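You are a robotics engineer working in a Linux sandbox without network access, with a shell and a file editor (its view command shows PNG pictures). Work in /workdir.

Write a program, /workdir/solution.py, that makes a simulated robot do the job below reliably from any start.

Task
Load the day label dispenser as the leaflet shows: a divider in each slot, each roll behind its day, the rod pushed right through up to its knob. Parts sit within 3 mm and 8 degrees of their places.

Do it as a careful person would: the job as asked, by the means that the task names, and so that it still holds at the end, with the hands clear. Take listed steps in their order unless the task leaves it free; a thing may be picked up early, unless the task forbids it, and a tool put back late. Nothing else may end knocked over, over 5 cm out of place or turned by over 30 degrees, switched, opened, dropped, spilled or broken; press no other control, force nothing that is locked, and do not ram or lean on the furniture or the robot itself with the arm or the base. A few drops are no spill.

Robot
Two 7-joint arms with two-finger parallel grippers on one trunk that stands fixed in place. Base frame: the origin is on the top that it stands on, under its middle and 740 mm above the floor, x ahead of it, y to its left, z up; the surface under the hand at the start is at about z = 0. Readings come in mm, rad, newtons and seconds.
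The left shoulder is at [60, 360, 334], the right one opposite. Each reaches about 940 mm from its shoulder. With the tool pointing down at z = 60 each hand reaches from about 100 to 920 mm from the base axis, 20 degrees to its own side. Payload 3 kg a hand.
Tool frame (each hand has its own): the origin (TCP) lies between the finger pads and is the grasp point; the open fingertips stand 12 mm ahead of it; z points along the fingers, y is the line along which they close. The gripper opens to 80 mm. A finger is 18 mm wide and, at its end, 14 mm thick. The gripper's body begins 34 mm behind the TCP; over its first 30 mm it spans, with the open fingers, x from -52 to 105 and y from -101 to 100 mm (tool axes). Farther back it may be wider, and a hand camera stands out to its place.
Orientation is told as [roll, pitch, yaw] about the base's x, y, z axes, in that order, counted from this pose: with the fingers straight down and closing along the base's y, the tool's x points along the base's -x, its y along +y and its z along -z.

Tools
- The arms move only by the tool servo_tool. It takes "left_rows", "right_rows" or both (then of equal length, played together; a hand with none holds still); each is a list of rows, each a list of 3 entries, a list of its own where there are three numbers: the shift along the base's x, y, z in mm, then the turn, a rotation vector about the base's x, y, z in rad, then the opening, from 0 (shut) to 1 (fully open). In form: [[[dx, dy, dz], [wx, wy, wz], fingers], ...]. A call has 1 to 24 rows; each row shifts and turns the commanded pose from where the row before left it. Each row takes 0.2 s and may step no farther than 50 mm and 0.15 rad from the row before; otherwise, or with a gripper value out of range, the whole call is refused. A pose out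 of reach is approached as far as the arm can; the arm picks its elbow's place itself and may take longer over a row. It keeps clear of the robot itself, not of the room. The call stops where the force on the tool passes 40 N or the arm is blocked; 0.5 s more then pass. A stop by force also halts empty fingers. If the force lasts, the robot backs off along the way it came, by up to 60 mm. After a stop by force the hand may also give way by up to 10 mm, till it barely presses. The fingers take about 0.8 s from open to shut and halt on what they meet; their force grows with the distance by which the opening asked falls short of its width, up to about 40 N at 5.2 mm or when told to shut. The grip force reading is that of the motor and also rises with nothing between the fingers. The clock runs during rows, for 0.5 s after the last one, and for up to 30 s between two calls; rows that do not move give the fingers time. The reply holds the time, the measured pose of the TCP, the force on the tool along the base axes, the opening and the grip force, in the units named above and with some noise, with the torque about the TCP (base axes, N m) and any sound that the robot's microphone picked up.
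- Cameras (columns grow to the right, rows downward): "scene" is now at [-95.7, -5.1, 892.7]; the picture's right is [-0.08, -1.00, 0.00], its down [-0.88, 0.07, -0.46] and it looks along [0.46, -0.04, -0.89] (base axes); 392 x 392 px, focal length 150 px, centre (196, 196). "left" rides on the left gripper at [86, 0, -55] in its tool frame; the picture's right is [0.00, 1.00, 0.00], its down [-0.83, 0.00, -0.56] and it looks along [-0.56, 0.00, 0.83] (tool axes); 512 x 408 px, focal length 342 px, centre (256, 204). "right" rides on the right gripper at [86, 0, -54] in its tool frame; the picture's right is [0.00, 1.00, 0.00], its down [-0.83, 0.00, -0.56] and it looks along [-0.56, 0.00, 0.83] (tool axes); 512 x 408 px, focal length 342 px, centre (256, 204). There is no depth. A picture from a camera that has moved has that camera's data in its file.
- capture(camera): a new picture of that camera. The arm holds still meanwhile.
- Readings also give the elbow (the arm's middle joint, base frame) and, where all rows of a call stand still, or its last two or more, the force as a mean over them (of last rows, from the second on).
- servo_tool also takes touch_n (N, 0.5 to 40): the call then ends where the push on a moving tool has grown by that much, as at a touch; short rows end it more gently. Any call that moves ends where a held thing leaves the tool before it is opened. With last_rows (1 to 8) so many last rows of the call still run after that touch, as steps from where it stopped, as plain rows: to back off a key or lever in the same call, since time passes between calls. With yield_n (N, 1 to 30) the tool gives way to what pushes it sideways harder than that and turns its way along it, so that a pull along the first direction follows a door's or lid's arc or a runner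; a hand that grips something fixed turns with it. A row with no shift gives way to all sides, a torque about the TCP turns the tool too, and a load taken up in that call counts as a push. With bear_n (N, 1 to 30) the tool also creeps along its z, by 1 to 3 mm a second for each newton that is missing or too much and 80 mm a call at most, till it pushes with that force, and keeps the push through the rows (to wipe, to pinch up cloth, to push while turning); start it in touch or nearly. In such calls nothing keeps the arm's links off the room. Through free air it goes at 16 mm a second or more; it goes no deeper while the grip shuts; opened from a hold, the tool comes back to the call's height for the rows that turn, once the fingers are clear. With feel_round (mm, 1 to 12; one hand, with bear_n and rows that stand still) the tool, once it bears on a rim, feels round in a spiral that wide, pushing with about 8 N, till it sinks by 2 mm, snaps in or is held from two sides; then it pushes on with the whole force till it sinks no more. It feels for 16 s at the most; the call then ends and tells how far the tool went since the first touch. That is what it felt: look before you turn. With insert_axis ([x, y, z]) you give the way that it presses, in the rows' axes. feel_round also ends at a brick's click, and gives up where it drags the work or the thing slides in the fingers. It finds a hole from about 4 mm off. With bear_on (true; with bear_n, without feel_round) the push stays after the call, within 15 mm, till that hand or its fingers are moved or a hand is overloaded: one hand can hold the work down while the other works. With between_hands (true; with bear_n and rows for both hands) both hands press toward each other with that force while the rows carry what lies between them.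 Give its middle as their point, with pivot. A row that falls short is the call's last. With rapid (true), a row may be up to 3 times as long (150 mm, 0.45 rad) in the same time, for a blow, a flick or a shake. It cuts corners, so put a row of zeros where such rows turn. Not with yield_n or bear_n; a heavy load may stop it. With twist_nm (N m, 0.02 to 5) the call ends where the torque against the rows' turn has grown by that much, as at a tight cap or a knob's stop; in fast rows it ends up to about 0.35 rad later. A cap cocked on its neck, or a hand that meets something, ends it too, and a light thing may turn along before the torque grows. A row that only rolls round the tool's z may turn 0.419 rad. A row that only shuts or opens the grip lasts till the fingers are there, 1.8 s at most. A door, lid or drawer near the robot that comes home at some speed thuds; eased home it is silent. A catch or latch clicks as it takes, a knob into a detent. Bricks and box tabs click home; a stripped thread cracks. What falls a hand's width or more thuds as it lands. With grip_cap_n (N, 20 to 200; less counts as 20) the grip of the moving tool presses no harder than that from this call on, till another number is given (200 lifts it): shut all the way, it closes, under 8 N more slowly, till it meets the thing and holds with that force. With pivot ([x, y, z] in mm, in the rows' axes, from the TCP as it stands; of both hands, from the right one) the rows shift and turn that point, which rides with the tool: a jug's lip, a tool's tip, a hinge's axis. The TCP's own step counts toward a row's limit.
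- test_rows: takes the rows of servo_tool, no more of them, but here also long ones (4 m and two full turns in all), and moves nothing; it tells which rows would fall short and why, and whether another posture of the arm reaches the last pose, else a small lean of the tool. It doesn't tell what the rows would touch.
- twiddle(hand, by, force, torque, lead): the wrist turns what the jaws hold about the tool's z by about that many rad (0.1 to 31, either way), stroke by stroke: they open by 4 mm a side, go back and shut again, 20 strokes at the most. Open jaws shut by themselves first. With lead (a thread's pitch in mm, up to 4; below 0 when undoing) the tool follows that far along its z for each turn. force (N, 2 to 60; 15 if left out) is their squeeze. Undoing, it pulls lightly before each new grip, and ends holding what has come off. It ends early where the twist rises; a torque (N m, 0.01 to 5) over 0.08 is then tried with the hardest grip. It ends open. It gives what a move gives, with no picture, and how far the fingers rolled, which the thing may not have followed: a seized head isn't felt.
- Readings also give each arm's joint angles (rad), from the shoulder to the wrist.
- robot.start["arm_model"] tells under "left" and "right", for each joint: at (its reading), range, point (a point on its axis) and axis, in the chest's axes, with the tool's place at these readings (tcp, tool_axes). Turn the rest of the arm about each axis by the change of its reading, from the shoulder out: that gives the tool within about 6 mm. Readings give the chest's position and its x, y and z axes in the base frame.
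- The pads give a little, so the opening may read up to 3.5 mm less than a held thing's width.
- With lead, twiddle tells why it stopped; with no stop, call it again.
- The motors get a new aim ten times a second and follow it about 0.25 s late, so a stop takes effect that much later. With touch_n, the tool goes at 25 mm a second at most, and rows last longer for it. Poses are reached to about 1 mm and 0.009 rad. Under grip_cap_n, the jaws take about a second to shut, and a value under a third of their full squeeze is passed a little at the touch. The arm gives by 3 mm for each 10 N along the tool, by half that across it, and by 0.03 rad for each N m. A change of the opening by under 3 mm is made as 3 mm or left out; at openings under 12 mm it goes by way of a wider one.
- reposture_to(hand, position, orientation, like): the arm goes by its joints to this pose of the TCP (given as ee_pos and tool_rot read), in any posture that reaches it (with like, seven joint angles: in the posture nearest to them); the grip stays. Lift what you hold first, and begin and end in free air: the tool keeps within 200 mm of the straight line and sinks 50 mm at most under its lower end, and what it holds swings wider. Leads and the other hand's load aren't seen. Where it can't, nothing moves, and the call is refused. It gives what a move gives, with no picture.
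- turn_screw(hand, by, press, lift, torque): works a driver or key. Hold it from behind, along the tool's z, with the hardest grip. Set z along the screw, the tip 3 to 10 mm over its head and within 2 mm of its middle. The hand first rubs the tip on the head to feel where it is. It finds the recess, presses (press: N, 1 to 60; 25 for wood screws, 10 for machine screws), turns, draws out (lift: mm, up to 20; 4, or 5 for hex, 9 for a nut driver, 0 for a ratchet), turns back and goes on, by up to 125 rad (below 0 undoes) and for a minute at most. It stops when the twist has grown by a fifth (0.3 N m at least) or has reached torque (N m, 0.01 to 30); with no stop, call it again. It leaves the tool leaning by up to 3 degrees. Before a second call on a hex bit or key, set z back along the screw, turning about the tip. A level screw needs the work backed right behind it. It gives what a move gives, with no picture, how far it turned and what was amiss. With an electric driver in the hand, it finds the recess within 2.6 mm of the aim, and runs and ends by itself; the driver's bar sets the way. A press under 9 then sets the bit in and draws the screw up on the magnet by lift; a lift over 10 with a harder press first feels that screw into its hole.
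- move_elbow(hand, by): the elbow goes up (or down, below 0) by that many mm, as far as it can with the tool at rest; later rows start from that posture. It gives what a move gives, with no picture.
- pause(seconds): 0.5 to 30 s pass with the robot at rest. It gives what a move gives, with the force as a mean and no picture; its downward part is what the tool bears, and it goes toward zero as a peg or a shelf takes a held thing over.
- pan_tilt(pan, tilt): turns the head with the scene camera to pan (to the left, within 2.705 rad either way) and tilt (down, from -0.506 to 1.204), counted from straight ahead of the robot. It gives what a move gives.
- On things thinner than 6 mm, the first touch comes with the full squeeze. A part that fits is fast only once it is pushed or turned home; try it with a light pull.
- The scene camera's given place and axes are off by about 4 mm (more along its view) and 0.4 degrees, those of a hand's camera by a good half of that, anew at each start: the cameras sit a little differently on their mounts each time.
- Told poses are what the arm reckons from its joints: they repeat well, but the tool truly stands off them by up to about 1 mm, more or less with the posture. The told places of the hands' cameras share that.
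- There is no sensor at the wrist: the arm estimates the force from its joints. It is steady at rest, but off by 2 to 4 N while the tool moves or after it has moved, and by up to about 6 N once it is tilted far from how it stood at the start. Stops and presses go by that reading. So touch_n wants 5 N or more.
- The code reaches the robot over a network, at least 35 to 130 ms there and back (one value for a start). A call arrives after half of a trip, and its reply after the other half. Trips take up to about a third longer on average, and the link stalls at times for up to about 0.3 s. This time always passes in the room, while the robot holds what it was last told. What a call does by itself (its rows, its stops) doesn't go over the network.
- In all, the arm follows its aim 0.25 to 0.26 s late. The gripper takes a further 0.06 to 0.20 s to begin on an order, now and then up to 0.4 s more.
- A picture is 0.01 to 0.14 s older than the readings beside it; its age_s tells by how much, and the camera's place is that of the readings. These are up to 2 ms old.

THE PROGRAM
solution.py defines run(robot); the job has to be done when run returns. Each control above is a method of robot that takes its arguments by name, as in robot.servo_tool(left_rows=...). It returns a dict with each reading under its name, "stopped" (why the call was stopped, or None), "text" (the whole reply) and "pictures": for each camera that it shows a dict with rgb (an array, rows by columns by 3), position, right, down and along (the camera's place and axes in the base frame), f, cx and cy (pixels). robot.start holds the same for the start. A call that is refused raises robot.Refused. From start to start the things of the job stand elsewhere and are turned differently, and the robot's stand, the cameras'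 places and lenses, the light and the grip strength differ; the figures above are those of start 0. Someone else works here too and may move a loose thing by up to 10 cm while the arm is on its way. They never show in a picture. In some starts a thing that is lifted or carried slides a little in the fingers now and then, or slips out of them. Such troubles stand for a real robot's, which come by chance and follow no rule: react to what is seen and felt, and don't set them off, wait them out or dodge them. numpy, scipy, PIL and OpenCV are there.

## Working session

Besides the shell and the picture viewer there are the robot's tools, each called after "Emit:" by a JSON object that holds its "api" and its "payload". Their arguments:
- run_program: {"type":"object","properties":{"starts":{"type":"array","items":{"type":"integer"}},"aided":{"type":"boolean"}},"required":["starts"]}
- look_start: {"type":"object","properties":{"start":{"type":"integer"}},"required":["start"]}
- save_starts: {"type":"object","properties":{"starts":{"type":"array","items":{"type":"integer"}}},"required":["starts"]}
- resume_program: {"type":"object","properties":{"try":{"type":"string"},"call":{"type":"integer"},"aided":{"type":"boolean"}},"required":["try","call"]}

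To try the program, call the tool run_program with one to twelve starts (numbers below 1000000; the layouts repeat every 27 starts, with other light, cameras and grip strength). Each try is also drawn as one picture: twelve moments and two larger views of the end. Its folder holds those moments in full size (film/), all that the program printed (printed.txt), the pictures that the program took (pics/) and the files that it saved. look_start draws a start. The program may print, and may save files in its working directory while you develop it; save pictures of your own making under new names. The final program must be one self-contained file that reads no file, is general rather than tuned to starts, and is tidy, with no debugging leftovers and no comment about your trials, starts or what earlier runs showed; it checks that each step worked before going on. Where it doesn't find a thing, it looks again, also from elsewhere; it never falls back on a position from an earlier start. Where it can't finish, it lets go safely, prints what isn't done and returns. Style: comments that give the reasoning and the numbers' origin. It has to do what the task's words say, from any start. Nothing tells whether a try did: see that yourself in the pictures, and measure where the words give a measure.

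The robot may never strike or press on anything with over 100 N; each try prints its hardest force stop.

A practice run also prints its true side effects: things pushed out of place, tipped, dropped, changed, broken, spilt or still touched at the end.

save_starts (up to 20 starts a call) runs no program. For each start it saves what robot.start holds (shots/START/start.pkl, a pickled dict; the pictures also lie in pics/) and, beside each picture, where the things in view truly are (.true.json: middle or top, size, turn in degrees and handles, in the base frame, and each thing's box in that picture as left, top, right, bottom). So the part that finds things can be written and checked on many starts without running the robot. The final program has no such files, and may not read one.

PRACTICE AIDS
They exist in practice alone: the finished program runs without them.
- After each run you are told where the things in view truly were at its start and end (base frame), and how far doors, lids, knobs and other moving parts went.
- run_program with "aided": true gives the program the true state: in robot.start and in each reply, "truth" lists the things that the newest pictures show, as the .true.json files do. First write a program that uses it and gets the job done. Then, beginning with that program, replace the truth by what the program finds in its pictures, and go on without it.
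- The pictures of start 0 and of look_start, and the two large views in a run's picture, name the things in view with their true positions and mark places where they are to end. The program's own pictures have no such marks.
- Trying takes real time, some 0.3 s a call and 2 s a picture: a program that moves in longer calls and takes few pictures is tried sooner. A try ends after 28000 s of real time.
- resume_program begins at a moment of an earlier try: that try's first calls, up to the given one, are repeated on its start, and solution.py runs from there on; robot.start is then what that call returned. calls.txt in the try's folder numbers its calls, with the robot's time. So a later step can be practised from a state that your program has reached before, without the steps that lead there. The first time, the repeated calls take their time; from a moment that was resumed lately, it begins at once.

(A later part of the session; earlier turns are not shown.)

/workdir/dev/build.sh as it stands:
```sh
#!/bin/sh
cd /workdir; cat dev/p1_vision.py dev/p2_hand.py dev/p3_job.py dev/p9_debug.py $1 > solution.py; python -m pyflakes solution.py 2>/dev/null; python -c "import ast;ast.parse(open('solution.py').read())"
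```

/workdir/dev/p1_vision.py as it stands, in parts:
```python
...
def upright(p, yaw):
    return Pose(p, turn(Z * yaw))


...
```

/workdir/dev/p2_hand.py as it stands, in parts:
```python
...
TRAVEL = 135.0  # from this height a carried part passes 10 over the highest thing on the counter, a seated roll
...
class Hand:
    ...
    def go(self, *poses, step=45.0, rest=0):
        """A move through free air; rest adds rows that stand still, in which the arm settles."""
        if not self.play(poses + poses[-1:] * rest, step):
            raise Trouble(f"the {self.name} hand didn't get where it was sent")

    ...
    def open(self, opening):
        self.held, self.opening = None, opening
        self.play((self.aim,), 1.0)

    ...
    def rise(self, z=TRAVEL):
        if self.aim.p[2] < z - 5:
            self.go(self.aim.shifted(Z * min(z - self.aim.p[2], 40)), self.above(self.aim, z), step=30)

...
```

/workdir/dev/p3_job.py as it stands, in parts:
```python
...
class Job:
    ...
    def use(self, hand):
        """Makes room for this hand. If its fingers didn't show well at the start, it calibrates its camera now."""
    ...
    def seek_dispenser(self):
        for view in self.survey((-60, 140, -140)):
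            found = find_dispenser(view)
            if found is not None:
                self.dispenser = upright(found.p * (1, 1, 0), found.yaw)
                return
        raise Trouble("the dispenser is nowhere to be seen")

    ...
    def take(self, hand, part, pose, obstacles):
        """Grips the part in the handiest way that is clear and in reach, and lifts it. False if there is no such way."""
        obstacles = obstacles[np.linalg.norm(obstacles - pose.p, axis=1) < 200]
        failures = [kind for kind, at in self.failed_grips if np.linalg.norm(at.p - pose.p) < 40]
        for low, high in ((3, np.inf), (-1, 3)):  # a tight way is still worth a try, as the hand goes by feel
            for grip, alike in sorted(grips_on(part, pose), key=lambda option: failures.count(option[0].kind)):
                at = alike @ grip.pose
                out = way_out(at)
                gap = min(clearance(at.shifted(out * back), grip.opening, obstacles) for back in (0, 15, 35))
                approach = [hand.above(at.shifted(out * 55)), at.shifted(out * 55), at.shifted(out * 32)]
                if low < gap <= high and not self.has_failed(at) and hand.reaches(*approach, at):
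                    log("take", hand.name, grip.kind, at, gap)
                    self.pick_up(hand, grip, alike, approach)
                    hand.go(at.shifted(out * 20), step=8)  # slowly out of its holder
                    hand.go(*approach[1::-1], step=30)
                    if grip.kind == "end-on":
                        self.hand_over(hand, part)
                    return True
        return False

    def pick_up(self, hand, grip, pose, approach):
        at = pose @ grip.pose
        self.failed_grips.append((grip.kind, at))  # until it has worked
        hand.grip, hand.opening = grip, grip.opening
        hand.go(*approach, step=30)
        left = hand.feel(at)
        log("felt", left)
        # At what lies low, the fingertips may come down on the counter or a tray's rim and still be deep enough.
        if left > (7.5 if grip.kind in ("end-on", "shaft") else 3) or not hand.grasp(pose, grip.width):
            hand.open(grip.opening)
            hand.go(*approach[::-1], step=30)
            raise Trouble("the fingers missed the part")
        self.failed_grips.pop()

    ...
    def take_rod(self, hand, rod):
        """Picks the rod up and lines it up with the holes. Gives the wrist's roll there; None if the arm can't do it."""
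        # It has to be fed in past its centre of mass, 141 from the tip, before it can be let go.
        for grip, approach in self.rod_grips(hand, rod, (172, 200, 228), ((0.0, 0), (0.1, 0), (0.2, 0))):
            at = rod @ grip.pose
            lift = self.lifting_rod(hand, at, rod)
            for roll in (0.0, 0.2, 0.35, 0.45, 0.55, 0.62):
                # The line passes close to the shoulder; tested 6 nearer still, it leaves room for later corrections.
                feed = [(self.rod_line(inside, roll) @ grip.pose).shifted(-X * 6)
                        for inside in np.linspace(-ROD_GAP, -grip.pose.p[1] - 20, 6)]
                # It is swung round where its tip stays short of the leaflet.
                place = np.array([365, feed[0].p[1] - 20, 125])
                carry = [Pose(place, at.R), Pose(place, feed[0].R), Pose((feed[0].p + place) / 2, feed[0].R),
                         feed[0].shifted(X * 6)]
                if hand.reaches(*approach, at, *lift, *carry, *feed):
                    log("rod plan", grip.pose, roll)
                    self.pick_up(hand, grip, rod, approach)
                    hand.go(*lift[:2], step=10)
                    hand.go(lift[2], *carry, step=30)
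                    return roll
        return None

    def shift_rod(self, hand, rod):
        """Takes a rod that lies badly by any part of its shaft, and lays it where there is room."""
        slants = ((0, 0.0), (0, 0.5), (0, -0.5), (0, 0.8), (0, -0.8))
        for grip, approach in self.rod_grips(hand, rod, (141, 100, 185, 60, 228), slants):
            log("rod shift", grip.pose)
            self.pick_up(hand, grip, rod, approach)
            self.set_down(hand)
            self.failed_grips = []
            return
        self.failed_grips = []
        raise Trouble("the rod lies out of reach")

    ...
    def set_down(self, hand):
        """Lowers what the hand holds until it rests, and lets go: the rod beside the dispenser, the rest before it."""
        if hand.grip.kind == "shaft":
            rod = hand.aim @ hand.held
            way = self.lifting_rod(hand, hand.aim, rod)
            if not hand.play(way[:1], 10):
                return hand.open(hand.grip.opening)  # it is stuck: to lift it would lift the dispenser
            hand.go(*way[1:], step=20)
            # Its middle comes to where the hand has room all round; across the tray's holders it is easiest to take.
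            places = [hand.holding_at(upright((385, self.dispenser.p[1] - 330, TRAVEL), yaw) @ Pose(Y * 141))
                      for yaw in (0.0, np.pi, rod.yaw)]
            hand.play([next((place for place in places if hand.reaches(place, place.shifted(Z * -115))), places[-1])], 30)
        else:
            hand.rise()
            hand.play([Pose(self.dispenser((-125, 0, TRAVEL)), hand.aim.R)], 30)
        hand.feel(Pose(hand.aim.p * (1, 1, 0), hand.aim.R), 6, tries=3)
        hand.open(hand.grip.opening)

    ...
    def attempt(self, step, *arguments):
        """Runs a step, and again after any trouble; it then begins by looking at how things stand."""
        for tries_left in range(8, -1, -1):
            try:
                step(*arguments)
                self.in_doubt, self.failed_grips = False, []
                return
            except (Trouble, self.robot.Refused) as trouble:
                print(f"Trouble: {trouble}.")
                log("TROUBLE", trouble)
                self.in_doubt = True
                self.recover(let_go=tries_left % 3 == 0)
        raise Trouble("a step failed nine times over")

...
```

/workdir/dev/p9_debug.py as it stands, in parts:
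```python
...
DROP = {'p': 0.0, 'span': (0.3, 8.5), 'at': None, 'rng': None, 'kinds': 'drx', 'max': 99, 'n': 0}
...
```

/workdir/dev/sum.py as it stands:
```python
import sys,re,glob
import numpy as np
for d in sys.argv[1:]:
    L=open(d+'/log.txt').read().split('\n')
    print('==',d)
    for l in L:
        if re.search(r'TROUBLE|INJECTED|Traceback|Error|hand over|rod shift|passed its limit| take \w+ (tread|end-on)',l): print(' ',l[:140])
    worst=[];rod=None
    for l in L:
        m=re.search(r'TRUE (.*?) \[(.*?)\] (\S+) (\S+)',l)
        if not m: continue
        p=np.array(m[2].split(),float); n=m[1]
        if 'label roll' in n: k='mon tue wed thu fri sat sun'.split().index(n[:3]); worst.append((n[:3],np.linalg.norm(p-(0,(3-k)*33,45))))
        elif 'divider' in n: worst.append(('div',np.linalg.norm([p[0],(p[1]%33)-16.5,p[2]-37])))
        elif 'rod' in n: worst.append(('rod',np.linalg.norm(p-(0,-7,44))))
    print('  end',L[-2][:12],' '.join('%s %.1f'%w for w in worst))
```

```bash
cd /workdir; python - <<'E'
p='dev/p3_job.py'; s=open(p).read()
s=s.replace("(172, 200, 228), ((0.0, 0)","(172, 195, 218, 241), ((0.0, 0)")
s=s.replace("(141, 100, 185, 60, 228), slants","(141, 115, 165, 90, 190, 65, 215, 40, 240), slants")
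s=s.replace("upright((385, self.dispenser.p[1] - 330, TRAVEL), yaw)","upright((412, self.dispenser.p[1] - 310, TRAVEL), yaw)")
s=s.replace("# Its middle comes to where the hand has room all round; across the tray's holders it is easiest to take.","# Across the tray's rims, behind its holders, the fingers have room on both sides of it.")
s=s.replace("def pick_up(self, hand, grip, pose, approach):","def pick_up(self, hand, grip, pose, approach, slack):\n        \"\"\"slack is how far short the fingers may come down on something and still be deep enough.\"\"\"")
s=s.replace('''        # At what lies low, the fingertips may come down on the counter or a tray's rim and still be deep enough.
        if left > (7.5 if grip.kind in ("end-on", "shaft") else 3) or''','''        if left > slack or''')
s=s.replace("self.pick_up(hand, grip, alike, approach)","self.pick_up(hand, grip, alike, approach, 7.5 if grip.kind == \"end-on\" else 3)")
s=s.replace('''                    self.pick_up(hand, grip, rod, approach)
                    hand.go(*lift''','''                    self.pick_up(hand, grip, rod, approach, 7.5)
                    hand.go(*lift''')
s=s.replace('''            self.pick_up(hand, grip, rod, approach)
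            self.set_down''','''            self.pick_up(hand, grip, rod, approach, 11)
            self.set_down''')
s=s.replace("for tries_left in range(8, -1, -1):","for tries_left in range(11, -1, -1):").replace("a step failed nine times over","a step failed twelve times over")
open(p,'w').write(s)
E
cat > dev/e_div.py <<'E'
OFF = 3.0
DROP.update(p=0.5, span=(1.0, 7.5), kinds='d', max=5, seed=3)
def do(self):
    for hand in self.hands: hand.rise(350)
    self.use(self.left); self.use(self.right); self.seek_dispenser()
    while not all(self.slots):
        self.attempt(self.load_divider)
Job.do = do
E
sh dev/build.sh dev/e_div.py
```

```text
(no output)
```

Emit:
{"api": "run_program", "payload": {"starts": [2,14,20], "aided": true}}

```text
start 2: the program ran to its end; ended at 563 s after 508 calls; force stops 11, the hardest at 61 N; side effects: dots leaflet is still touched; picture: runs/029_start2/film.png
truly, at the start (base frame, mm): day label dispenser middle [304.0, -99.0, 33.0], turned -94.0 degrees; monday label roll middle [357.0, 198.0, 31.0], turned -90.0 degrees; tuesday label roll middle [232.0, 186.0, 31.0], turned -90.0 degrees; wednesday label roll middle [232.0, 302.0, 31.0], turned -90.0 degrees; thursday label roll middle [357.0, 136.0, 31.0], turned -90.0 degrees; friday label roll middle [232.0, 244.0, 31.0], turned -90.0 degrees; saturday label roll middle [357.0, 260.0, 31.0], turned -90.0 degrees; sunday label roll middle [232.0, 128.0, 31.0], turned -90.0 degrees; roll divider middle [232.0, -295.0, 36.0], turned -90.0 degrees; roll divider middle [232.0, -345.0, 36.0], turned -90.0 degrees; roll divider middle [232.0, -395.0, 36.0], turned -90.0 degrees; roll divider middle [347.0, -345.0, 36.0], turned -90.0 degrees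; roll divider middle [347.0, -395.0, 36.0], turned -90.0 degrees; dispenser rod middle [327.0, -470.0, 18.0], turned 180.0 degrees; day label leaflet middle [597.0, -90.0, 133.0], turned -90.0 degrees; black divider tray middle [327.0, -395.0, 10.0], turned -90.0 degrees
truly, at the end (base frame, mm): day label dispenser middle [300.0, -98.0, 33.0], turned -93.0 degrees; thursday label roll middle [285.0, 146.0, 31.0], turned -102.0 degrees; sunday label roll middle [159.0, 172.0, 31.0], turned -103.0 degrees; roll divider middle [313.0, -16.0, 37.0], turned -93.0 degrees; roll divider middle [311.0, -49.0, 37.0], turned -93.0 degrees; roll divider middle [291.0, -325.0, 6.0], turned -131.0 degrees; roll divider middle [305.0, -115.0, 48.0], turned -93.0 degrees; roll divider middle [310.0, -82.0, 37.0], turned -93.0 degrees; roll divider middle [332.0, -235.0, 30.0], turned -86.0 degrees; dispenser rod middle [326.0, -467.0, 18.0], turned -179.0 degrees; day label leaflet middle [519.0, 325.0, 157.0], turned -116.0 degrees; white roll tray middle [273.0, 231.0, 6.0], turned -103.0 degrees; black divider tray middle [324.0, -391.0, 10.0], turned -89.0 degrees
Trouble: the part slipped out of the fingers.
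Trouble: the part slipped out of the fingers.
Trouble: the part slipped out of the fingers.
Trouble: the right hand didn't get where it was sent.
Trouble: no hand can get at the divider.
Trouble: the part slipped out of the fingers.
Trouble: the divider doesn't sit in its slot.
Trouble: the fingers missed the part.
Trouble: the right hand didn't get where it was sent.
Trouble: the right hand didn't get where it was sent.
Trouble: the right hand didn't get where it was sent.
Trouble: the right hand didn't get where it was sent.
Trouble: the left hand didn't get where it was sent.
Trouble: the left hand didn't get where it was sent.
Trouble: the left hand didn't get where it was sent.
Trouble: the left hand didn't get where it was sent.
Trouble: the left hand didn't get where it was sent.
Giving up: a step failed twelve times over. Not in place: divider 4, divider 5, divider 6, Monday roll, Tuesday roll, Wednesday roll, Thursday roll, Friday roll, Saturday roll, Sunday roll, rod.

start 14: the program ran to its end; ended at 195 s after 171 calls; force stops 0; side effects: none; picture: runs/029_start14/film.png
truly, at the start (base frame, mm): day label dispenser middle [330.0, -98.0, 33.0], turned -82.0 degrees; monday label roll middle [357.0, 198.0, 31.0], turned -90.0 degrees; tuesday label roll middle [232.0, 186.0, 31.0], turned -90.0 degrees; wednesday label roll middle [232.0, 302.0, 31.0], turned -90.0 degrees; thursday label roll middle [357.0, 136.0, 31.0], turned -90.0 degrees; friday label roll middle [232.0, 244.0, 31.0], turned -90.0 degrees; saturday label roll middle [357.0, 260.0, 31.0], turned -90.0 degrees; sunday label roll middle [232.0, 128.0, 31.0], turned -90.0 degrees; roll divider middle [232.0, -295.0, 36.0], turned -90.0 degrees; roll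 divider middle [232.0, -345.0, 36.0], turned -90.0 degrees; roll divider middle [232.0, -395.0, 36.0], turned -90.0 degrees; roll divider middle [347.0, -295.0, 36.0], turned -90.0 degrees; roll divider middle [347.0, -345.0, 36.0], turned -90.0 degrees; roll divider middle [347.0, -395.0, 36.0], turned -90.0 degrees; dispenser rod middle [243.0, -517.0, 17.0], turned 15.0 degrees; day label leaflet middle [597.0, -90.0, 133.0], turned -90.0 degrees
truly, at the end (base frame, mm): day label dispenser middle [330.0, -98.0, 33.0], turned -82.0 degrees; monday label roll middle [357.0, 198.0, 31.0], turned -90.0 degrees; tuesday label roll middle [232.0, 186.0, 31.0], turned -90.0 degrees; wednesday label roll middle [232.0, 302.0, 31.0], turned -90.0 degrees; thursday label roll middle [357.0, 136.0, 31.0], turned -90.0 degrees; friday label roll middle [232.0, 244.0, 31.0], turned -90.0 degrees; saturday label roll middle [357.0, 260.0, 31.0], turned -90.0 degrees; sunday label roll middle [232.0, 128.0, 31.0], turned -90.0 degrees; roll divider middle [350.0, -178.0, 37.0], turned -82.0 degrees; dispenser rod middle [243.0, -517.0, 17.0], turned 15.0 degrees; black divider tray middle [327.0, -394.0, 10.0], turned -90.0 degrees; white roll tray middle [327.0, 215.0, 6.0], turned -90.0 degrees
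The dispenser is loaded.

start 20: the program ran to its end; ended at 278 s after 240 calls; force stops 1, the hardest at 40 N; side effects: none; picture: runs/029_start20/film.png
truly, at the start (base frame, mm): day label dispenser middle [355.0, -89.0, 33.0], turned -107.0 degrees; monday label roll middle [357.0, 198.0, 31.0], turned -90.0 degrees; tuesday label roll middle [232.0, 186.0, 31.0], turned -90.0 degrees; wednesday label roll middle [232.0, 302.0, 31.0], turned -90.0 degrees; thursday label roll middle [357.0, 136.0, 31.0], turned -90.0 degrees; friday label roll middle [232.0, 244.0, 31.0], turned -90.0 degrees; saturday label roll middle [357.0, 260.0, 31.0], turned -90.0 degrees; sunday label roll middle [232.0, 128.0, 31.0], turned -90.0 degrees; roll divider middle [232.0, -295.0, 36.0], turned -90.0 degrees; roll divider middle [232.0, -345.0, 36.0], turned -90.0 degrees; roll divider middle [232.0, -395.0, 36.0], turned -90.0 degrees; roll divider middle [347.0, -295.0, 36.0], turned -90.0 degrees; roll divider middle [347.0, -345.0, 36.0], turned -90.0 degrees; roll divider middle [347.0, -395.0, 36.0], turned -90.0 degrees; dispenser rod middle [336.0, -532.0, 17.0], turned -162.0 degrees; black divider tray middle [327.0, -395.0, 10.0], turned -90.0 degrees
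truly, at the end (base frame, mm): day label dispenser middle [355.0, -89.0, 33.0], turned -107.0 degrees; monday label roll middle [357.0, 198.0, 31.0], turned -90.0 degrees; tuesday label roll middle [232.0, 186.0, 31.0], turned -90.0 degrees; wednesday label roll middle [232.0, 302.0, 31.0], turned -90.0 degrees; thursday label roll middle [357.0, 136.0, 31.0], turned -90.0 degrees; friday label roll middle [232.0, 244.0, 31.0], turned -90.0 degrees; saturday label roll middle [357.0, 260.0, 31.0], turned -90.0 degrees; sunday label roll middle [232.0, 128.0, 31.0], turned -90.0 degrees; roll divider middle [359.0, -107.0, 37.0], turned -107.0 degrees; roll divider middle [349.0, -138.0, 37.0], turned -107.0 degrees; roll divider middle [340.0, -170.0, 37.0], turned -107.0 degrees; roll divider middle [369.0, -75.0, 37.0], turned -106.0 degrees; dispenser rod middle [336.0, -533.0, 17.0], turned -162.0 degrees; black divider tray middle [327.0, -395.0, 10.0], turned -90.0 degrees; white roll tray middle [327.0, 215.0, 6.0], turned -90.0 degrees
Trouble: the part slipped out of the fingers.
The dispenser is loaded.
```

```bash
cd /workdir; python dev/sum.py runs/029_* | cut -c1-250
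```

```text
== runs/029_start14
  [161 184s] INJECTED DROP at [ 349.5 -179.1   70.5]
  end [171 195s]   mon 199.8 tue 238.7 wed 380.3 thu 233.9 fri 389.9 sat 422.5 sun 344.8 div 1.2 div 1.3 div 1.5 div 0.5 div 1.7 div 1.1 rod 425.3
== runs/029_start2
  [46 54s] INJECTED DROP at [ 336.7 -260.3  134.7]
  [47 55s] TROUBLE the part slipped out of the fingers
  [95 109s] INJECTED DROP at [ 323.  -171.   133.6]
  [96 110s] TROUBLE the part slipped out of the fingers
  [135 155s] INJECTED DROP at [ 269.9 -278.8  134.4]
  [136 156s] TROUBLE the part slipped out of the fingers
  [152 168s] take right end-on <[ 267.23 -309.83   24.66] [ 120.61 -116.83  -18.1 ]> 5.63
  [153 176s]    ! ['stopped in row 17 (right hand): the force on the tool passed its limit at 46 N (the readin'] [-0.6, -3.9, 4.7] [284.6, -31
  [153 176s] TROUBLE the right hand didn't get where it was sent
  [178 203s] TROUBLE no hand can get at the divider
  [195 222s] take right end-on <[ 346.98 -346.86   27.21] [ 114.44 -138.93   -0.  ]> 8.21
  [206 243s] hand over <[-1.43  0.31  0.  ] [ 0.4  -0.   -0.43]> 0.93
  [240 288s] INJECTED DROP at [ 329.9 -205.7  133.7]
  [241 289s] TROUBLE the part slipped out of the fingers
  [257 300s] take right end-on <[ 356.35 -301.32   27.42] [ 140.17 -112.92   -0.  ]> 8.42
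  [268 323s] hand over <[-0.75  0.18  0.  ] [ 0.5  -0.   -0.28]> 0.83
  [295 355s] TROUBLE the divider doesn't sit in its slot
  [319 376s] take right end-on <[ 268.7  -307.82   24.29] [ 121.39 -117.43  -17.64]> 5.99
  [324 388s] TROUBLE the fingers missed the part
  [428 492s]    ! ['stopped in row 7 (right hand): the force on the tool passed its limit at 40 N (the reading'] [-2.6, -0.3, -1.4] [582.6, -2
  [428 492s] TROUBLE the right hand didn't get where it was sent
  [429 493s]    ! ['stopped in row 4 (right hand): the force on the tool passed its limit at 56 N (the reading'] [-3.0, -1.1, 0.5] [519.0, -21
  [429 493s] TROUBLE the right hand didn't get where it was sent
  [430 494s]    ! ['stopped in row 3 (right hand): the force on the tool passed its limit at 61 N (the reading'] [-1.8, 1.3, 1.9] [480.6, -169
  [430 494s] TROUBLE the right hand didn't get where it was sent
  [431 495s]    ! ['stopped in row 2 (right hand): the force on the tool passed its limit at 40 N (the reading'] [-2.4, 0.8, 1.5] [477.8, -166
  [431 495s] TROUBLE the right hand didn't get where it was sent
  [503 557s]    ! ['stopped in row 5 (left hand): the force on the tool passed its limit at 40 N (the readings'] [2.2, -3.9, 2.4] [527.1, -106
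  [503 557s] TROUBLE the left hand didn't get where it was sent
  [504 558s]    ! ['stopped in row 4 (left hand): the force on the tool passed its limit at 40 N (the readings'] [1.1, -2.7, 3.6] [469.0, -86.
  [504 558s] TROUBLE the left hand didn't get where it was sent
  [505 560s]    ! ['stopped in row 3 (left hand): the force on the tool passed its limit at 40 N (the readings'] [3.7, -5.2, 4.7] [443.2, -79.
  [505 560s] TROUBLE the left hand didn't get where it was sent
  [506 560s]    ! ['stopped in row 2 (left hand): the force on the tool passed its limit at 56 N (the readings'] [3.2, -4.1, 0.4] [434.9, -76.
  [506 560s] TROUBLE the left hand didn't get where it was sent
  [507 561s]    ! ['stopped in row 2 (left hand): the force on the tool passed its limit at 43 N (the readings'] [2.5, -4.1, 4.5] [429.6, -74.
  [507 561s] TROUBLE the left hand didn't get where it was sent
  [508 563s]    ! ['stopped in row 7 (left hand): the force on the tool passed its limit at 40 N (the readings'] [-0.2, -4.7, 0.5] [417.2, 142
  end [508 563s]   mon 207.7 tue 292.3 wed 417.7 thu 246.0 fri 429.8 sat 430.7 sun 396.9 div 0.2 div 0.5 div 34.0 div 11.4 div 0.2 div 33.8 rod 362.9
== runs/029_start20
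  [20 26s] INJECTED DROP at [ 363.5 -220.4  133.8]
  [21 27s] TROUBLE the part slipped out of the fingers
  [134 151s] INJECTED DROP at [ 358.6 -105.3   79.2]
  [210 228s] take right end-on <[ 352.63 -276.74   17.43] [-116.82  117.09   19.3 ]> 4.26
  [212 236s]    ! ['stopped in row 7 (right hand): the force on the tool passed its limit at 40 N (the reading'] [1.6, 0.5, 0.1] [349.0, -277.
  [222 250s] hand over <[-3.11  2.55  0.  ] [3.53 0.   4.3 ]> 0.77
  end [240 278s]   mon 198.6 tue 262.5 wed 388.9 thu 228.2 fri 387.1 sat 415.1 sun 330.9 div 0.9 div 0.5 div 1.6 div 0.9 div 0.8 div 1.1 rod 436.3
```

```bash
cd /workdir && ls dev && wc -l dev/p*.py && cat dev/build.sh && cat dev/p1_vision.py
```

```text
aided.py
base.py
build.sh
chk.py
dbg.py
e_div.py
e_drop.py
e_grip.py
e_q.py
e_rod.py
e_roll.py
e_set.py
fell.py
m1.py
m2.py
m3.py
m4.py
mont.py
old_p1.py
old_p2.py
old_p3.py
p1_vision.py
p2_hand.py
p3_job.py
p9_debug.py
pk.py
show.py
sum.py
t1.py
t10.py
t11.py
t12.py
t13.py
t14.py
t15.py
t16.py
t17.py
t18.py
t19.py
t2.py
t3.py
t4.py
t5.py
t6.py
t7.py
t8.py
t9.py
track.py
vis.py
  506 dev/p1_vision.py
  187 dev/p2_hand.py
  681 dev/p3_job.py
   80 dev/p9_debug.py
   13 dev/pk.py
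 1467 total
#!/bin/sh
cd /workdir; cat dev/p1_vision.py dev/p2_hand.py dev/p3_job.py dev/p9_debug.py $1 > solution.py; python -m pyflakes solution.py 2>/dev/null; python -c "import ast;ast.parse(open('solution.py').read())"
import contextlib
import itertools

import cv2
import numpy as np
from scipy.optimize import least_squares
from scipy.spatial import ConvexHull
from scipy.spatial.transform import Rotation

# ---------------------------------------------------------------- the parts
# Lengths are in mm and were measured in calibrated hand-camera pictures.
# Dispenser frame: origin on the counter under the middle of the rod's line,
# X to the back, Y toward Monday, Z up. Dividers and rolls have their origin in
# their hole and y along it; the rod has its origin at its tip, y toward it.
DAYS = ("Monday", "Tuesday", "Wednesday", "Thursday", "Friday", "Saturday", "Sunday")
COLOURS = np.array([(30, 70, 170), (215, 185, 25), (175, 35, 35), (100, 60, 40),
                    (35, 115, 50), (205, 100, 25)], float)  # Monday to Saturday; Sunday is black
PITCH = 33.0                                      # from one day's bay to the next
LABEL_HALF = 15.1                                 # half the width of a day's patch on the front
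LABEL_EDGES = ((-60.34, 12.76), (-41.79, 29.60))  # (X, Z) of its lower and upper edge
SLOT_RIM = 31.0                                   # height of the slots' mouths
DIVIDER_SEAT = 46.0                               # height of a seated divider's hole
DIVIDER_FOOT = 41.0                               # from its hole down to its lower edge
DIVIDER_HALF = 33.0                               # half its width; the slot is 1.3 longer than the divider
ROLL_SEAT = 45.0                                  # height of a seated roll's axis
ROLL_RADIUS, ROLL_HALF = 26.5, 13.0
WALL = 122.0                                      # |Y| of the end walls' outer faces
HOLE = 45.5                                       # height of the rod's holes in them
SHAFT, SHAFT_RADIUS = 256.0, 4.5                  # from the rod's tip to its knob
KNOB, KNOB_RADIUS = 26.0, 12.0
TRAY = 4.0                                        # a tray's floor over the counter

X, Y, Z = np.eye(3)


def unit(v):
    return v / np.maximum(np.linalg.norm(v, axis=-1, keepdims=True), 1e-9)


def turn(vector):
    return Rotation.from_rotvec(vector).as_matrix()


class Pose:
    """A place and three axes (the columns of R)."""

    def __init__(self, p=(0, 0, 0), R=np.eye(3)):
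        self.p, self.R = np.array(p, float), np.array(R, float)

    def __call__(self, points):
        return np.asarray(points, float) @ self.R.T + self.p

    def __matmul__(self, other):
        return Pose(self(other.p), self.R @ other.R)

    def inverse(self):
        return Pose(-self.p @ self.R, self.R.T)

    def shifted(self, by):
        return Pose(self.p + by, self.R)

    def nudged(self, six):
        """Shifted and turned in its own axes."""
        return self @ Pose(six[:3], turn(six[3:6]))

    @property
    def yaw(self):
        return np.arctan2(-self.R[0, 1], self.R[1, 1])


def upright(p, yaw):
    return Pose(p, turn(Z * yaw))


# A shape tells, for an eye at a given place in the part's frame, the convex
# pieces whose outlines show. Each comes with the way (in RGB) in which the
# picture changes from outside to inside, or with None where that isn't known.
LIGHTER = unit(np.ones(3))
TINTS = unit(COLOURS - COLOURS.mean(1, keepdims=True))


def ring(radius, count=32):
    angles = np.arange(count) * 2 * np.pi / count
    return radius * np.c_[np.cos(angles), np.sin(angles)]


def prism(outline, y0, y1):
    return np.array([(x, y, z) for y in (y0, y1) for x, z in outline])


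def label_shape(eye):
    return [(prism(LABEL_EDGES, (3 - k) * PITCH - LABEL_HALF, (3 - k) * PITCH + LABEL_HALF), TINTS[k])
            for k in range(6)]


# A 66 x 26 foot with square corners that tapers to an arc of radius 23 round the hole; 3 thick.
DIVIDER = prism(np.r_[ring(23.0)[:17], [(s * DIVIDER_HALF, z) for s in (-1, 1) for z in (-15, -DIVIDER_FOOT)]],
                -1.5, 1.5)


def divider_shape(eye):
    return [(DIVIDER, LIGHTER)]


def seated_divider_shape(eye):
    return [(DIVIDER[DIVIDER[:, 2] > -DIVIDER_FOOT], LIGHTER)]  # its foot is hidden in the slot


def roll_shape(day):
    def shape(eye):
        # The colour ends 1.5 short of a side, at a white margin, unless the coloured side itself shows.
        ends = [s * (ROLL_HALF if s * eye[1] > 2 * ROLL_HALF else ROLL_HALF - 1.5) for s in (-1, 1)]
        return [(prism(ring(ROLL_RADIUS), *ends), TINTS[day] if day < 6 else -LIGHTER)]
    return shape


ROD_KNOB = prism(ring(KNOB_RADIUS, 16), -SHAFT - KNOB, -SHAFT)
ROD_SHAFT = np.r_[prism(ring(SHAFT_RADIUS, 16), -SHAFT, -5), prism(ring(1.5, 8), -5, 0)]


def rod_shape(eye):
    return [(ROD_KNOB, TINTS[2]), (ROD_SHAFT, None)]  # the steel mirrors whatever is around it


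# The dispenser as an obstacle: its base and its two end walls.
DISPENSER = [prism([(-62, 0), (-62, 12), (-41, SLOT_RIM), (45, SLOT_RIM), (45, 0)], -130, 130)] + [
    prism([(s * x, z) for s in (-1, 1) for x, z in ((36, SLOT_RIM), (22, 56), (10, 66))], side * 114, side * WALL)
    for side in (-1, 1)]

# A finger's dark pad, with its rounded tip, in the tool's frame when the gripper is fully open.
PAD = [(-9.3, -5.2), (9.3, -5.2)] + [(x + 4.2 * np.sign(x + 1e-6), z + 7) for x, z in ring(5.0, 24)[:13]]
PADS = [prism(PAD, s * 40.4, s * 49.1) for s in (-1, 1)]


# ---------------------------------------------------------------- seeing
FINGER_ROW = 280  # the fingers hide picture rows beyond this one


class View:
    """A hand camera's picture, with its colour cast and exposure taken out."""

    def __init__(self, picture, mount=Pose()):
        u, _, v = np.linalg.svd(np.array([picture[k] for k in ("right", "down", "along")]).T)
        self.told = Pose(picture["position"], u @ v)
        self.camera = self.told @ mount
        self.f, self.centre = picture["f"], np.array([picture["cx"], picture["cy"]]) - 0.5
        rgb = cv2.GaussianBlur(picture["rgb"].astype(np.float32), (0, 0), 0.7)
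        self.size = np.array(rgb.shape[1::-1])
        pixels = rgb[::4, ::4].reshape(-1, 3) + 1
        grey = pixels.mean(1)
        # Counter and trays are grey and fill most of any picture.
        cast = np.median((pixels / grey[:, None])[(grey > np.percentile(grey, 30)) & (grey < 245)], axis=0)
        self.rgb = (rgb / cast * 200 / np.percentile(grey, 95)).astype(np.float32)
        self.grey = self.rgb.mean(2)
        self.tint = self.rgb - self.grey[:, :, None]
        self.strength = np.linalg.norm(self.tint, axis=2)

    def project(self, points):
        q = self.camera.inverse()(points)
        return self.centre + self.f * q[..., :2] / np.maximum(q[..., 2:], 1.0)

    def at_height(self, pixels, z):
        """Where the sight lines through these pixels pass the height z."""
        camera, pixels = self.camera, np.asarray(pixels, float)
        rays = np.concatenate([(pixels - self.centre) / self.f, np.ones_like(pixels[..., :1])], -1) @ camera.R.T
        return camera.p + rays * (z - camera.p[2]) / np.minimum(rays[..., 2:], -0.05)

    def shows(self, pixels, margin=4, rows=FINGER_ROW):
        return ((pixels > margin) & (pixels < np.minimum(self.size - 1 - margin, (np.inf, rows)))).all(-1)

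    def sample(self, pixels):
        pixels = np.asarray(pixels, np.float32)
        return cv2.remap(self.rgb, pixels[..., 0], pixels[..., 1], cv2.INTER_LINEAR, borderMode=cv2.BORDER_REPLICATE)

    def steps(self, pixels, inward, ways, reach):
        """Offset and height of the clearest colour step across each outline point."""
        s = np.arange(-reach - 1, reach + 1.01, 0.5)
        line = pixels[:, None] + s[:, None] * inward[:, None]
        along = inward[:, None, ::-1] * (1, -1)
        profile = sum(self.sample(line + side * along) for side in (-1, 0, 1)) / 3
        change = profile[:, 2:] - profile[:, :-2]
        rise = np.where(ways.any(1)[:, None], (change * ways[:, None]).sum(2), np.linalg.norm(change, axis=2))
        peaks = rise[:, 1:-1] * ((rise[:, 1:-1] >= rise[:, :-2]) & (rise[:, 1:-1] >= rise[:, 2:]))
        k = np.argmax(peaks / (1 + (s[2:-2] / reach) ** 2), axis=1)  # of two like steps the nearer is meant
        a, b, c = (rise[np.arange(len(k)), k + d] for d in (0, 1, 2))
        offset = s[2:-2][k] + 0.5 * np.clip(0.5 * (a - c) / np.minimum(a - 2 * b + c, -1e-6), -1, 1)
        return offset, peaks[np.arange(len(k)), k]

    def outline(self, shape, pose, rows=FINGER_ROW):
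        """Points every 3 pixels on the shape's outline: in the part, in the picture, inward, and their colour way."""
        found = []
        for corners, way in shape(pose.inverse()(self.camera.p)):
            depth = self.camera.inverse()(pose(corners))[:, 2]
            if depth.min() < 10:
                continue
            pixels = self.project(pose(corners))
            a = ConvexHull(pixels, qhull_options="QJ").vertices
            b = np.roll(a, -1)
            length = np.linalg.norm(pixels[b] - pixels[a], axis=1)
            ends = np.cumsum(length)
            marks = np.arange(1.5, ends[-1], max(3.0, ends[-1] / 600))
            side = np.searchsorted(ends, marks)
            a, b, t = a[side], b[side], 1 - (ends[side] - marks) / length[side]
            t = t * depth[a] / (t * depth[a] + (1 - t) * depth[b])  # even steps in the picture, not in the part
            points = corners[a] + t[:, None] * (corners[b] - corners[a])
            inward = unit(pixels[b] - pixels[a])[:, ::-1] * (-1, 1)
            ways = np.tile(np.zeros(3) if way is None else way, (len(t), 1))
            found.append(np.c_[points, self.project(pose(points)), inward, ways])
        found = np.concatenate(found + [np.zeros((0, 10))])
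        return np.split(found[self.shows(found[:, 3:5], rows=rows)], (3, 5, 7), axis=1)


def grid(*spans):
    """All combinations of values; each span is (largest value either way, step)."""
    axes = [np.arange(-reach, reach + 1e-9, step) for reach, step in spans]
    return np.stack(np.meshgrid(*axes), -1).reshape(-1, len(spans))


def search(view, shape, pose, shifts, rows=FINGER_ROW):
    """The pose, moved by that one of the shifts (in its own axes) at which the shape's outline shows best."""
    points, _, inward, ways = view.outline(shape, pose, rows)
    if not len(points):
        return pose
    pixels = view.project(pose(points + shifts[:, None]))
    rise = ((view.sample(pixels + 2 * inward) - view.sample(pixels - 2 * inward)) * ways).sum(2)
    # The root keeps a short, bright stretch from outweighing a long, faint one.
    return pose @ Pose(shifts[np.sqrt(np.maximum(rise, 0)).mean(1).argmax()])


def fit(views, shape, pose, spread, reaches=(6, 4, 2, 2), rows=FINGER_ROW):
    """Moves a shape until its outline lies on the edges in the pictures.

    spread tells how far it may be off (mm and rad in its own axes; 0 holds it),
    reaches how many pixels away edges are sought in each round.
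    Gives the pose and the share of the outline that lies on an edge.
    """
    spread = np.array(spread, float)
    free, x, share = spread > 0, np.zeros(6), 0.0

    def misses(values, seen):
        x[free] = values * spread[free]
        now = pose.nudged(x)
        return np.concatenate([((view.project(now(points)) - pixels) * inward).sum(1)
                               for view, points, pixels, inward in seen] + [0.5 * values])

    for reach in reaches:
        seen, total = [], 0
        for view in views:
            points, pixels, inward, ways = view.outline(shape, pose.nudged(x), rows)
            total += len(points)
            if len(points):
                offset, height = view.steps(pixels, inward, ways, reach)
                clear = height > 4  # twice the grain of a noisy camera
                seen.append((view, points[clear], (pixels + offset[:, None] * inward)[clear], inward[clear]))
        if sum(len(points) for _, points, _, _ in seen) < 15:
            return pose, 0.0
        result = least_squares(misses, x[free] / spread[free], args=(seen,), loss="soft_l1", f_scale=0.5, max_nfev=12)
        share = np.sum(np.abs(misses(result.x, seen)[:-free.sum()]) < 1.0) / total
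    return pose.nudged(x), share


def find_mount(view, lens):
    """How the camera sits against its told place, from where the open fingers show; None if they don't.

    lens is the told camera in the tool's frame. The camera's tilt can't be told from
    a shift here, but at 0.003 rad it is worth 0.3 mm at the distances that matter.
    """
    def shape(eye):
        return [(lens.inverse()(pad), -LIGHTER) for pad in PADS]

    pose = search(view, shape, view.told, grid((7.5, 0.75), (7.5, 0.75), (13.5, 1.5)), np.inf)
    pose, share = fit([view], shape, pose, (3, 3, 5, 0, 0, 0.005), (3, 2, 2), np.inf)
    return pose.inverse() @ view.told if share > 0.6 else None


def disc(width):
    return cv2.getStructuringElement(cv2.MORPH_ELLIPSE, (width, width))


def filled(view, hull):
    return cv2.fillConvexPoly(np.zeros(view.grey.shape, np.uint8), hull.astype(np.int32), 1) > 0


def blobs(view, mask, z, areas, gap=0.0, solid=0.0):
    """Outlines (pixels) of the patches of a mask whose area, if they lie at height z, is within areas (mm^2).

    Gaps of up to gap mm within a patch are bridged.
    """
    mask = mask[:FINGER_ROW].astype(np.uint8)
    width = int(gap * view.f / (view.camera.p[2] - z)) | 1
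    mask = cv2.morphologyEx(mask, cv2.MORPH_CLOSE, disc(width))
    found = []
    for contour in cv2.findContours(mask, cv2.RETR_LIST, cv2.CHAIN_APPROX_SIMPLE)[0]:
        if cv2.contourArea(contour, oriented=True) > 0:  # a hole's outline runs the other way round
            continue
        hull = cv2.convexHull(contour)[:, 0].astype(float)
        if cv2.contourArea(contour) < solid * cv2.contourArea(hull.astype(np.float32)):
            continue
        if len(hull) > 2 and areas[0] < cv2.contourArea(view.at_height(hull, z)[:, :2].astype(np.float32)) < areas[1]:
            found.append(hull)
    return found


def day_of(view, hull):
    """The day whose colour a blob has. Hue decides, as it stays the same where a colour blurs into white or grey."""
    inside = filled(view, hull)
    strength = np.percentile(view.strength[inside], 70)  # the rest may be print, margins or core
    day = int(np.argmax(TINTS @ np.median(view.tint[inside & (view.strength >= strength)], axis=0)))
    if strength < 16:
        return 6
    return (5 if strength > 70 else 3) if day in (3, 5) else day  # brown is a weak orange: 40 against 120


def day_blobs(view, day, z, areas, gap):
    """The blobs of a day's colour. How far a colour bleeds hangs on the camera, so several cuts are tried."""
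    if day == 6:
        masks = [(view.grey < level) & (view.strength < 20) for level in (50, 75, 110)]
    else:
        hue = np.isin((view.tint @ TINTS.T).argmax(2), (3, 5) if day in (3, 5) else day)
        masks = [hue & (view.strength > level) for level in (16, 32, 56)]
    return [hull for mask in masks for hull in blobs(view, mask, z, areas, gap) if day_of(view, hull) == day]


def middle(hull):
    return np.array(cv2.minAreaRect(hull.astype(np.float32))[0])


def match_blobs(sightings, shape, pose, spread):
    """Moves a shape until it spans its blob in each (view, blob) in 24 directions. Gives the pose and the miss in mm."""
    directions, spread = ring(1.0, 24), np.array(spread, float)
    free, x = spread > 0, np.zeros(6)
    spans = [(view, shape(pose.inverse()(view.camera.p))[0][0], (hull @ directions.T).max(0) + 0.5)
             for view, hull in sightings]

    def misses(values):
        x[free] = values * spread[free]
        now = pose.nudged(x)
        return np.concatenate([(view.project(now(corners)) @ directions.T).max(0) - span
                               for view, corners, span in spans] + [0.3 * values])

    result = least_squares(misses, np.zeros(free.sum()), loss="soft_l1", max_nfev=25, ftol=1e-3)
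    view = sightings[0][0]
    miss = np.abs(misses(result.x)[:-free.sum()]).mean() * np.linalg.norm(pose.p - view.camera.p) / view.f
    return pose.nudged(x), miss


def find_dispenser(view):
    """The dispenser's pose from the row of day patches on its front, or None."""
    x, z = np.mean(LABEL_EDGES, axis=0)
    patches = [(day, view.at_height(middle(hull), z)) for day in range(6)
               for hull in day_blobs(view, day, z, (200, 1100), gap=0)]  # one is 30 x 25
    best, best_share = None, 0.6
    for day, a in patches:
        for other, b in patches:
            if 2 <= other - day <= 3 and abs(np.linalg.norm(a - b) - (other - day) * PITCH) < 6:
                R = turn(Z * np.arctan2(b[0] - a[0], a[1] - b[1]))
                guess = Pose(a - R @ (x, (3 - day) * PITCH, z), R)
                if best is None or np.linalg.norm(guess.p - best.p) > 8:
                    pose, share = fit([view], label_shape, guess, (5, 5, 5, 0, 0, 0.1))
                    if share > best_share and abs(pose.p[2]) < 15:
                        best, best_share = pose, share
    return best


FLAT = turn(X * np.pi / 2)      # lays a divider or roll on its side
FLIP = Pose(R=turn(Z * np.pi))  # swaps its two like faces


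class Part:
    """How to find a divider or a roll, be it standing, lying or leaning."""

    def guesses(self, view, hull):
        """Standing and lying poses for a blob, each with the spread that keeps it so."""
        for yaw in np.arange(4) * np.pi / 4:
            yield upright(view.at_height(middle(hull), TRAY + self.foot), yaw), (30, 30, 0, 0, 0, 1)
        for yaw in self.lying_yaws:
            lying = Pose(view.at_height(middle(hull), TRAY + self.thickness / 2), turn(Z * yaw) @ FLAT)
            yield lying, (30, 0, 30, 0, 1, 0)

    def find(self, view, hulls=None):
        """(miss in mm, pose, blob) for what may be such a part: the likeliest first, and one for each place."""
        found = []
        for hull in self.blobs(view) if hulls is None else hulls:
            pose, miss = min((match_blobs([(view, hull)], self.shape, *guess) for guess in self.guesses(view, hull)),
                             key=lambda match: match[1])
            found.append((miss, pose, hull))
        found.sort(key=lambda match: match[0])
        return [match for k, match in enumerate(found)
                if all(np.linalg.norm(middle(match[2]) - middle(better[2])) > 10 for better in found[:k])]

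    def measure(self, views, near):
        """The pose of the part near a point, from two close pictures, and the share of its outline that shows."""
        sightings = []
        for view in views:
            hulls = [hull for hull in self.blobs(view)
                     if cv2.pointPolygonTest(hull.astype(np.float32), view.project(near), True) > -25]
            sightings += [(view, hull) for _, _, hull in self.find(view, hulls)[:1]]
        if len(sightings) < len(views):
            return None, 0.0
        spread = np.array([1, 1, 1, 0.03, 0.03 * (self.spins == 1), 0.03])
        matches = [match_blobs(sightings, self.shape, guess, 20 * spread) for guess, _ in self.guesses(*sightings[0])]
        matches.sort(key=lambda match: match[1])
        pose, share = max((fit(views, self.shape, guess, 3 * spread, (4, 3, 2, 2)) for guess, _ in matches[:3]),
                          key=lambda result: result[1])
        # What stands or lies within a few degrees of square most likely does so exactly.
        axis = pose.R[:, 1]
        if abs(axis[2]) < 0.07 and (self.spins > 1 or pose.R[2, 2] > 0.997):
            square = fit(views, self.shape, upright(pose.p, pose.yaw), (3, 3, 3, 0, 0, 0.1), (3, 2, 2))
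        elif abs(axis[2]) > 0.99:
            level = Pose(pose.p, turn(np.cross(axis, Z * np.sign(axis[2]))) @ pose.R)
            square = fit(views, self.shape, level, spread * (3, 3, 3, 0, 3, 0), (3, 2, 2))
        else:
            return pose, share
        return square if square[1] > share - 0.08 else (pose, share)


class Divider(Part):
    name, thickness, foot, across = "divider", 3.0, DIVIDER_FOOT, 2 * DIVIDER_HALF
    spins, lying_yaws = 1, np.arange(6) * np.pi / 3
    corners, shape = DIVIDER, staticmethod(divider_shape)

    def blobs(self, view):
        # Their tray shows at 40 to 75 and their shaded side at 100 or more. On the counter they are
        # only some 20 lighter, so there a divider is sought as a smooth patch with an edge all round.
        masks = [view.grey > level for level in (85, 110, 140, 185)]
        smooth = cv2.GaussianBlur(view.grey, (0, 0), 1.0)
        slope = np.hypot(*np.gradient(smooth))
        for level in (1.0, 1.5, 2.5, 4.0):
            _, patches = cv2.connectedComponents(cv2.erode(((slope < level) & (smooth > 100)).astype(np.uint8), None))
            masks += [cv2.dilate((patches == k).astype(np.uint8), disc(7))  # the edge itself is given back
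                      for k in 1 + np.flatnonzero(np.bincount(patches.ravel())[1:] > 400)]
        return [hull for mask in masks for hull in blobs(view, mask, 25, (100, 4800), solid=0.7)]


class Roll(Part):
    thickness, foot, across = 2 * ROLL_HALF, ROLL_RADIUS, 2 * ROLL_RADIUS
    spins, lying_yaws = 24, (0.0,)
    corners = prism(ring(ROLL_RADIUS), -ROLL_HALF, ROLL_HALF)

    def __init__(self, day):
        self.day, self.name, self.shape = day, f"{DAYS[day]} roll", roll_shape(day)

    def fills(self, view, hull):
        """Whether a patch looks like this roll. An empty bay is as black as Sunday, but has no light print or core."""
        inner = filled(view, 0.65 * hull + 0.35 * middle(hull))
        return day_of(view, hull) == self.day and (self.day < 6 or np.mean(view.grey[inner] > 110) > 0.03)

    def blobs(self, view):
        return [hull for hull in day_blobs(view, self.day, 35, (600, 3800), gap=7) if self.fills(view, hull)]


def tread_middle(view, bay):
    """How far back of its bay's middle a roll lies, seen from above; None if no roll shows.

    The white gaps between its labels can pass for its outline, so its ends are sought from outside:
    its colour, or Sunday's white margins, outshine the dark dispenser there.
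    """
    steps = np.arange(-32, 32.1, 0.25)
    across = unit(np.cross(Y, bay.inverse()(view.camera.p)))
    points = steps[:, None, None] * across + np.arange(-12.5, 12.6, 0.5)[:, None] * Y
    shine = view.sample(view.project(bay(points))).max((1, 2))
    tread = steps[shine > max(shine[0], shine[-1]) + 30]
    return (tread[0] + tread[-1]) / 2 if len(tread) and abs(np.ptp(tread) - 2 * ROLL_RADIUS - 2) < 2.5 else None


def best_shaft(views, starts, ends):
    """Of the lines from starts to ends, the index of the one that shows both edges of the shaft best, and how well."""
    starts, ends = np.broadcast_arrays(starts, ends)
    points = starts[:, None] + np.linspace(0.03, 0.95, 30)[:, None] * (ends - starts)[:, None]
    score = 0
    for view in views:
        side = unit(np.cross((ends - starts)[:, None], points - view.camera.p))
        steps = []
        for sign in (-1, 1):
            outer, inner = (view.project(points + sign * side * (SHAFT_RADIUS + d)) for d in (1.5, -1.5))
            steps.append(np.abs(view.sample(outer) - view.sample(inner)).mean(2) * view.shows(outer))
        # The root keeps a short, bright stretch from outweighing a long, faint one.
        score = score + np.sqrt(np.minimum(*steps)).mean(1) / len(views)
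    return score.argmax(), score.max()


def rod_pose(knob_end, tip):
    along = unit(tip - knob_end)
    across = unit(np.cross(along, Z))
    return Pose(knob_end + SHAFT * along, np.c_[across, along, np.cross(across, along)])


def rod_from_knob(views, knob, yaws, tilts):
    """The rod's pose among the given directions from the knob's middle, and how well its shaft shows."""
    yaw, tilt = (a.ravel() for a in np.meshgrid(yaws, tilts))
    along = np.c_[-np.sin(yaw) * np.cos(tilt), np.cos(yaw) * np.cos(tilt), np.sin(tilt)]
    starts, ends = knob + along * KNOB / 2, knob + along * (KNOB / 2 + SHAFT)
    best, score = best_shaft(views, starts, ends)
    return rod_pose(starts[best], ends[best]), score


def knob_blobs(view):
    return day_blobs(view, 2, 18, (300, 1300), gap=3)  # it is as red as Wednesday, and 24 x 26


def meeting_point(views, pixels):
    """The point nearest to the sight lines through one pixel of each view."""
    eyes = [view.camera.p for view in views]
    rays = [unit(view.at_height(pixel, 0) - eye) for view, pixel, eye in zip(views, pixels, eyes)]
    across = [np.eye(3) - np.outer(ray, ray) for ray in rays]
    return np.linalg.solve(sum(across), sum(a @ eye for a, eye in zip(across, eyes)))
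```

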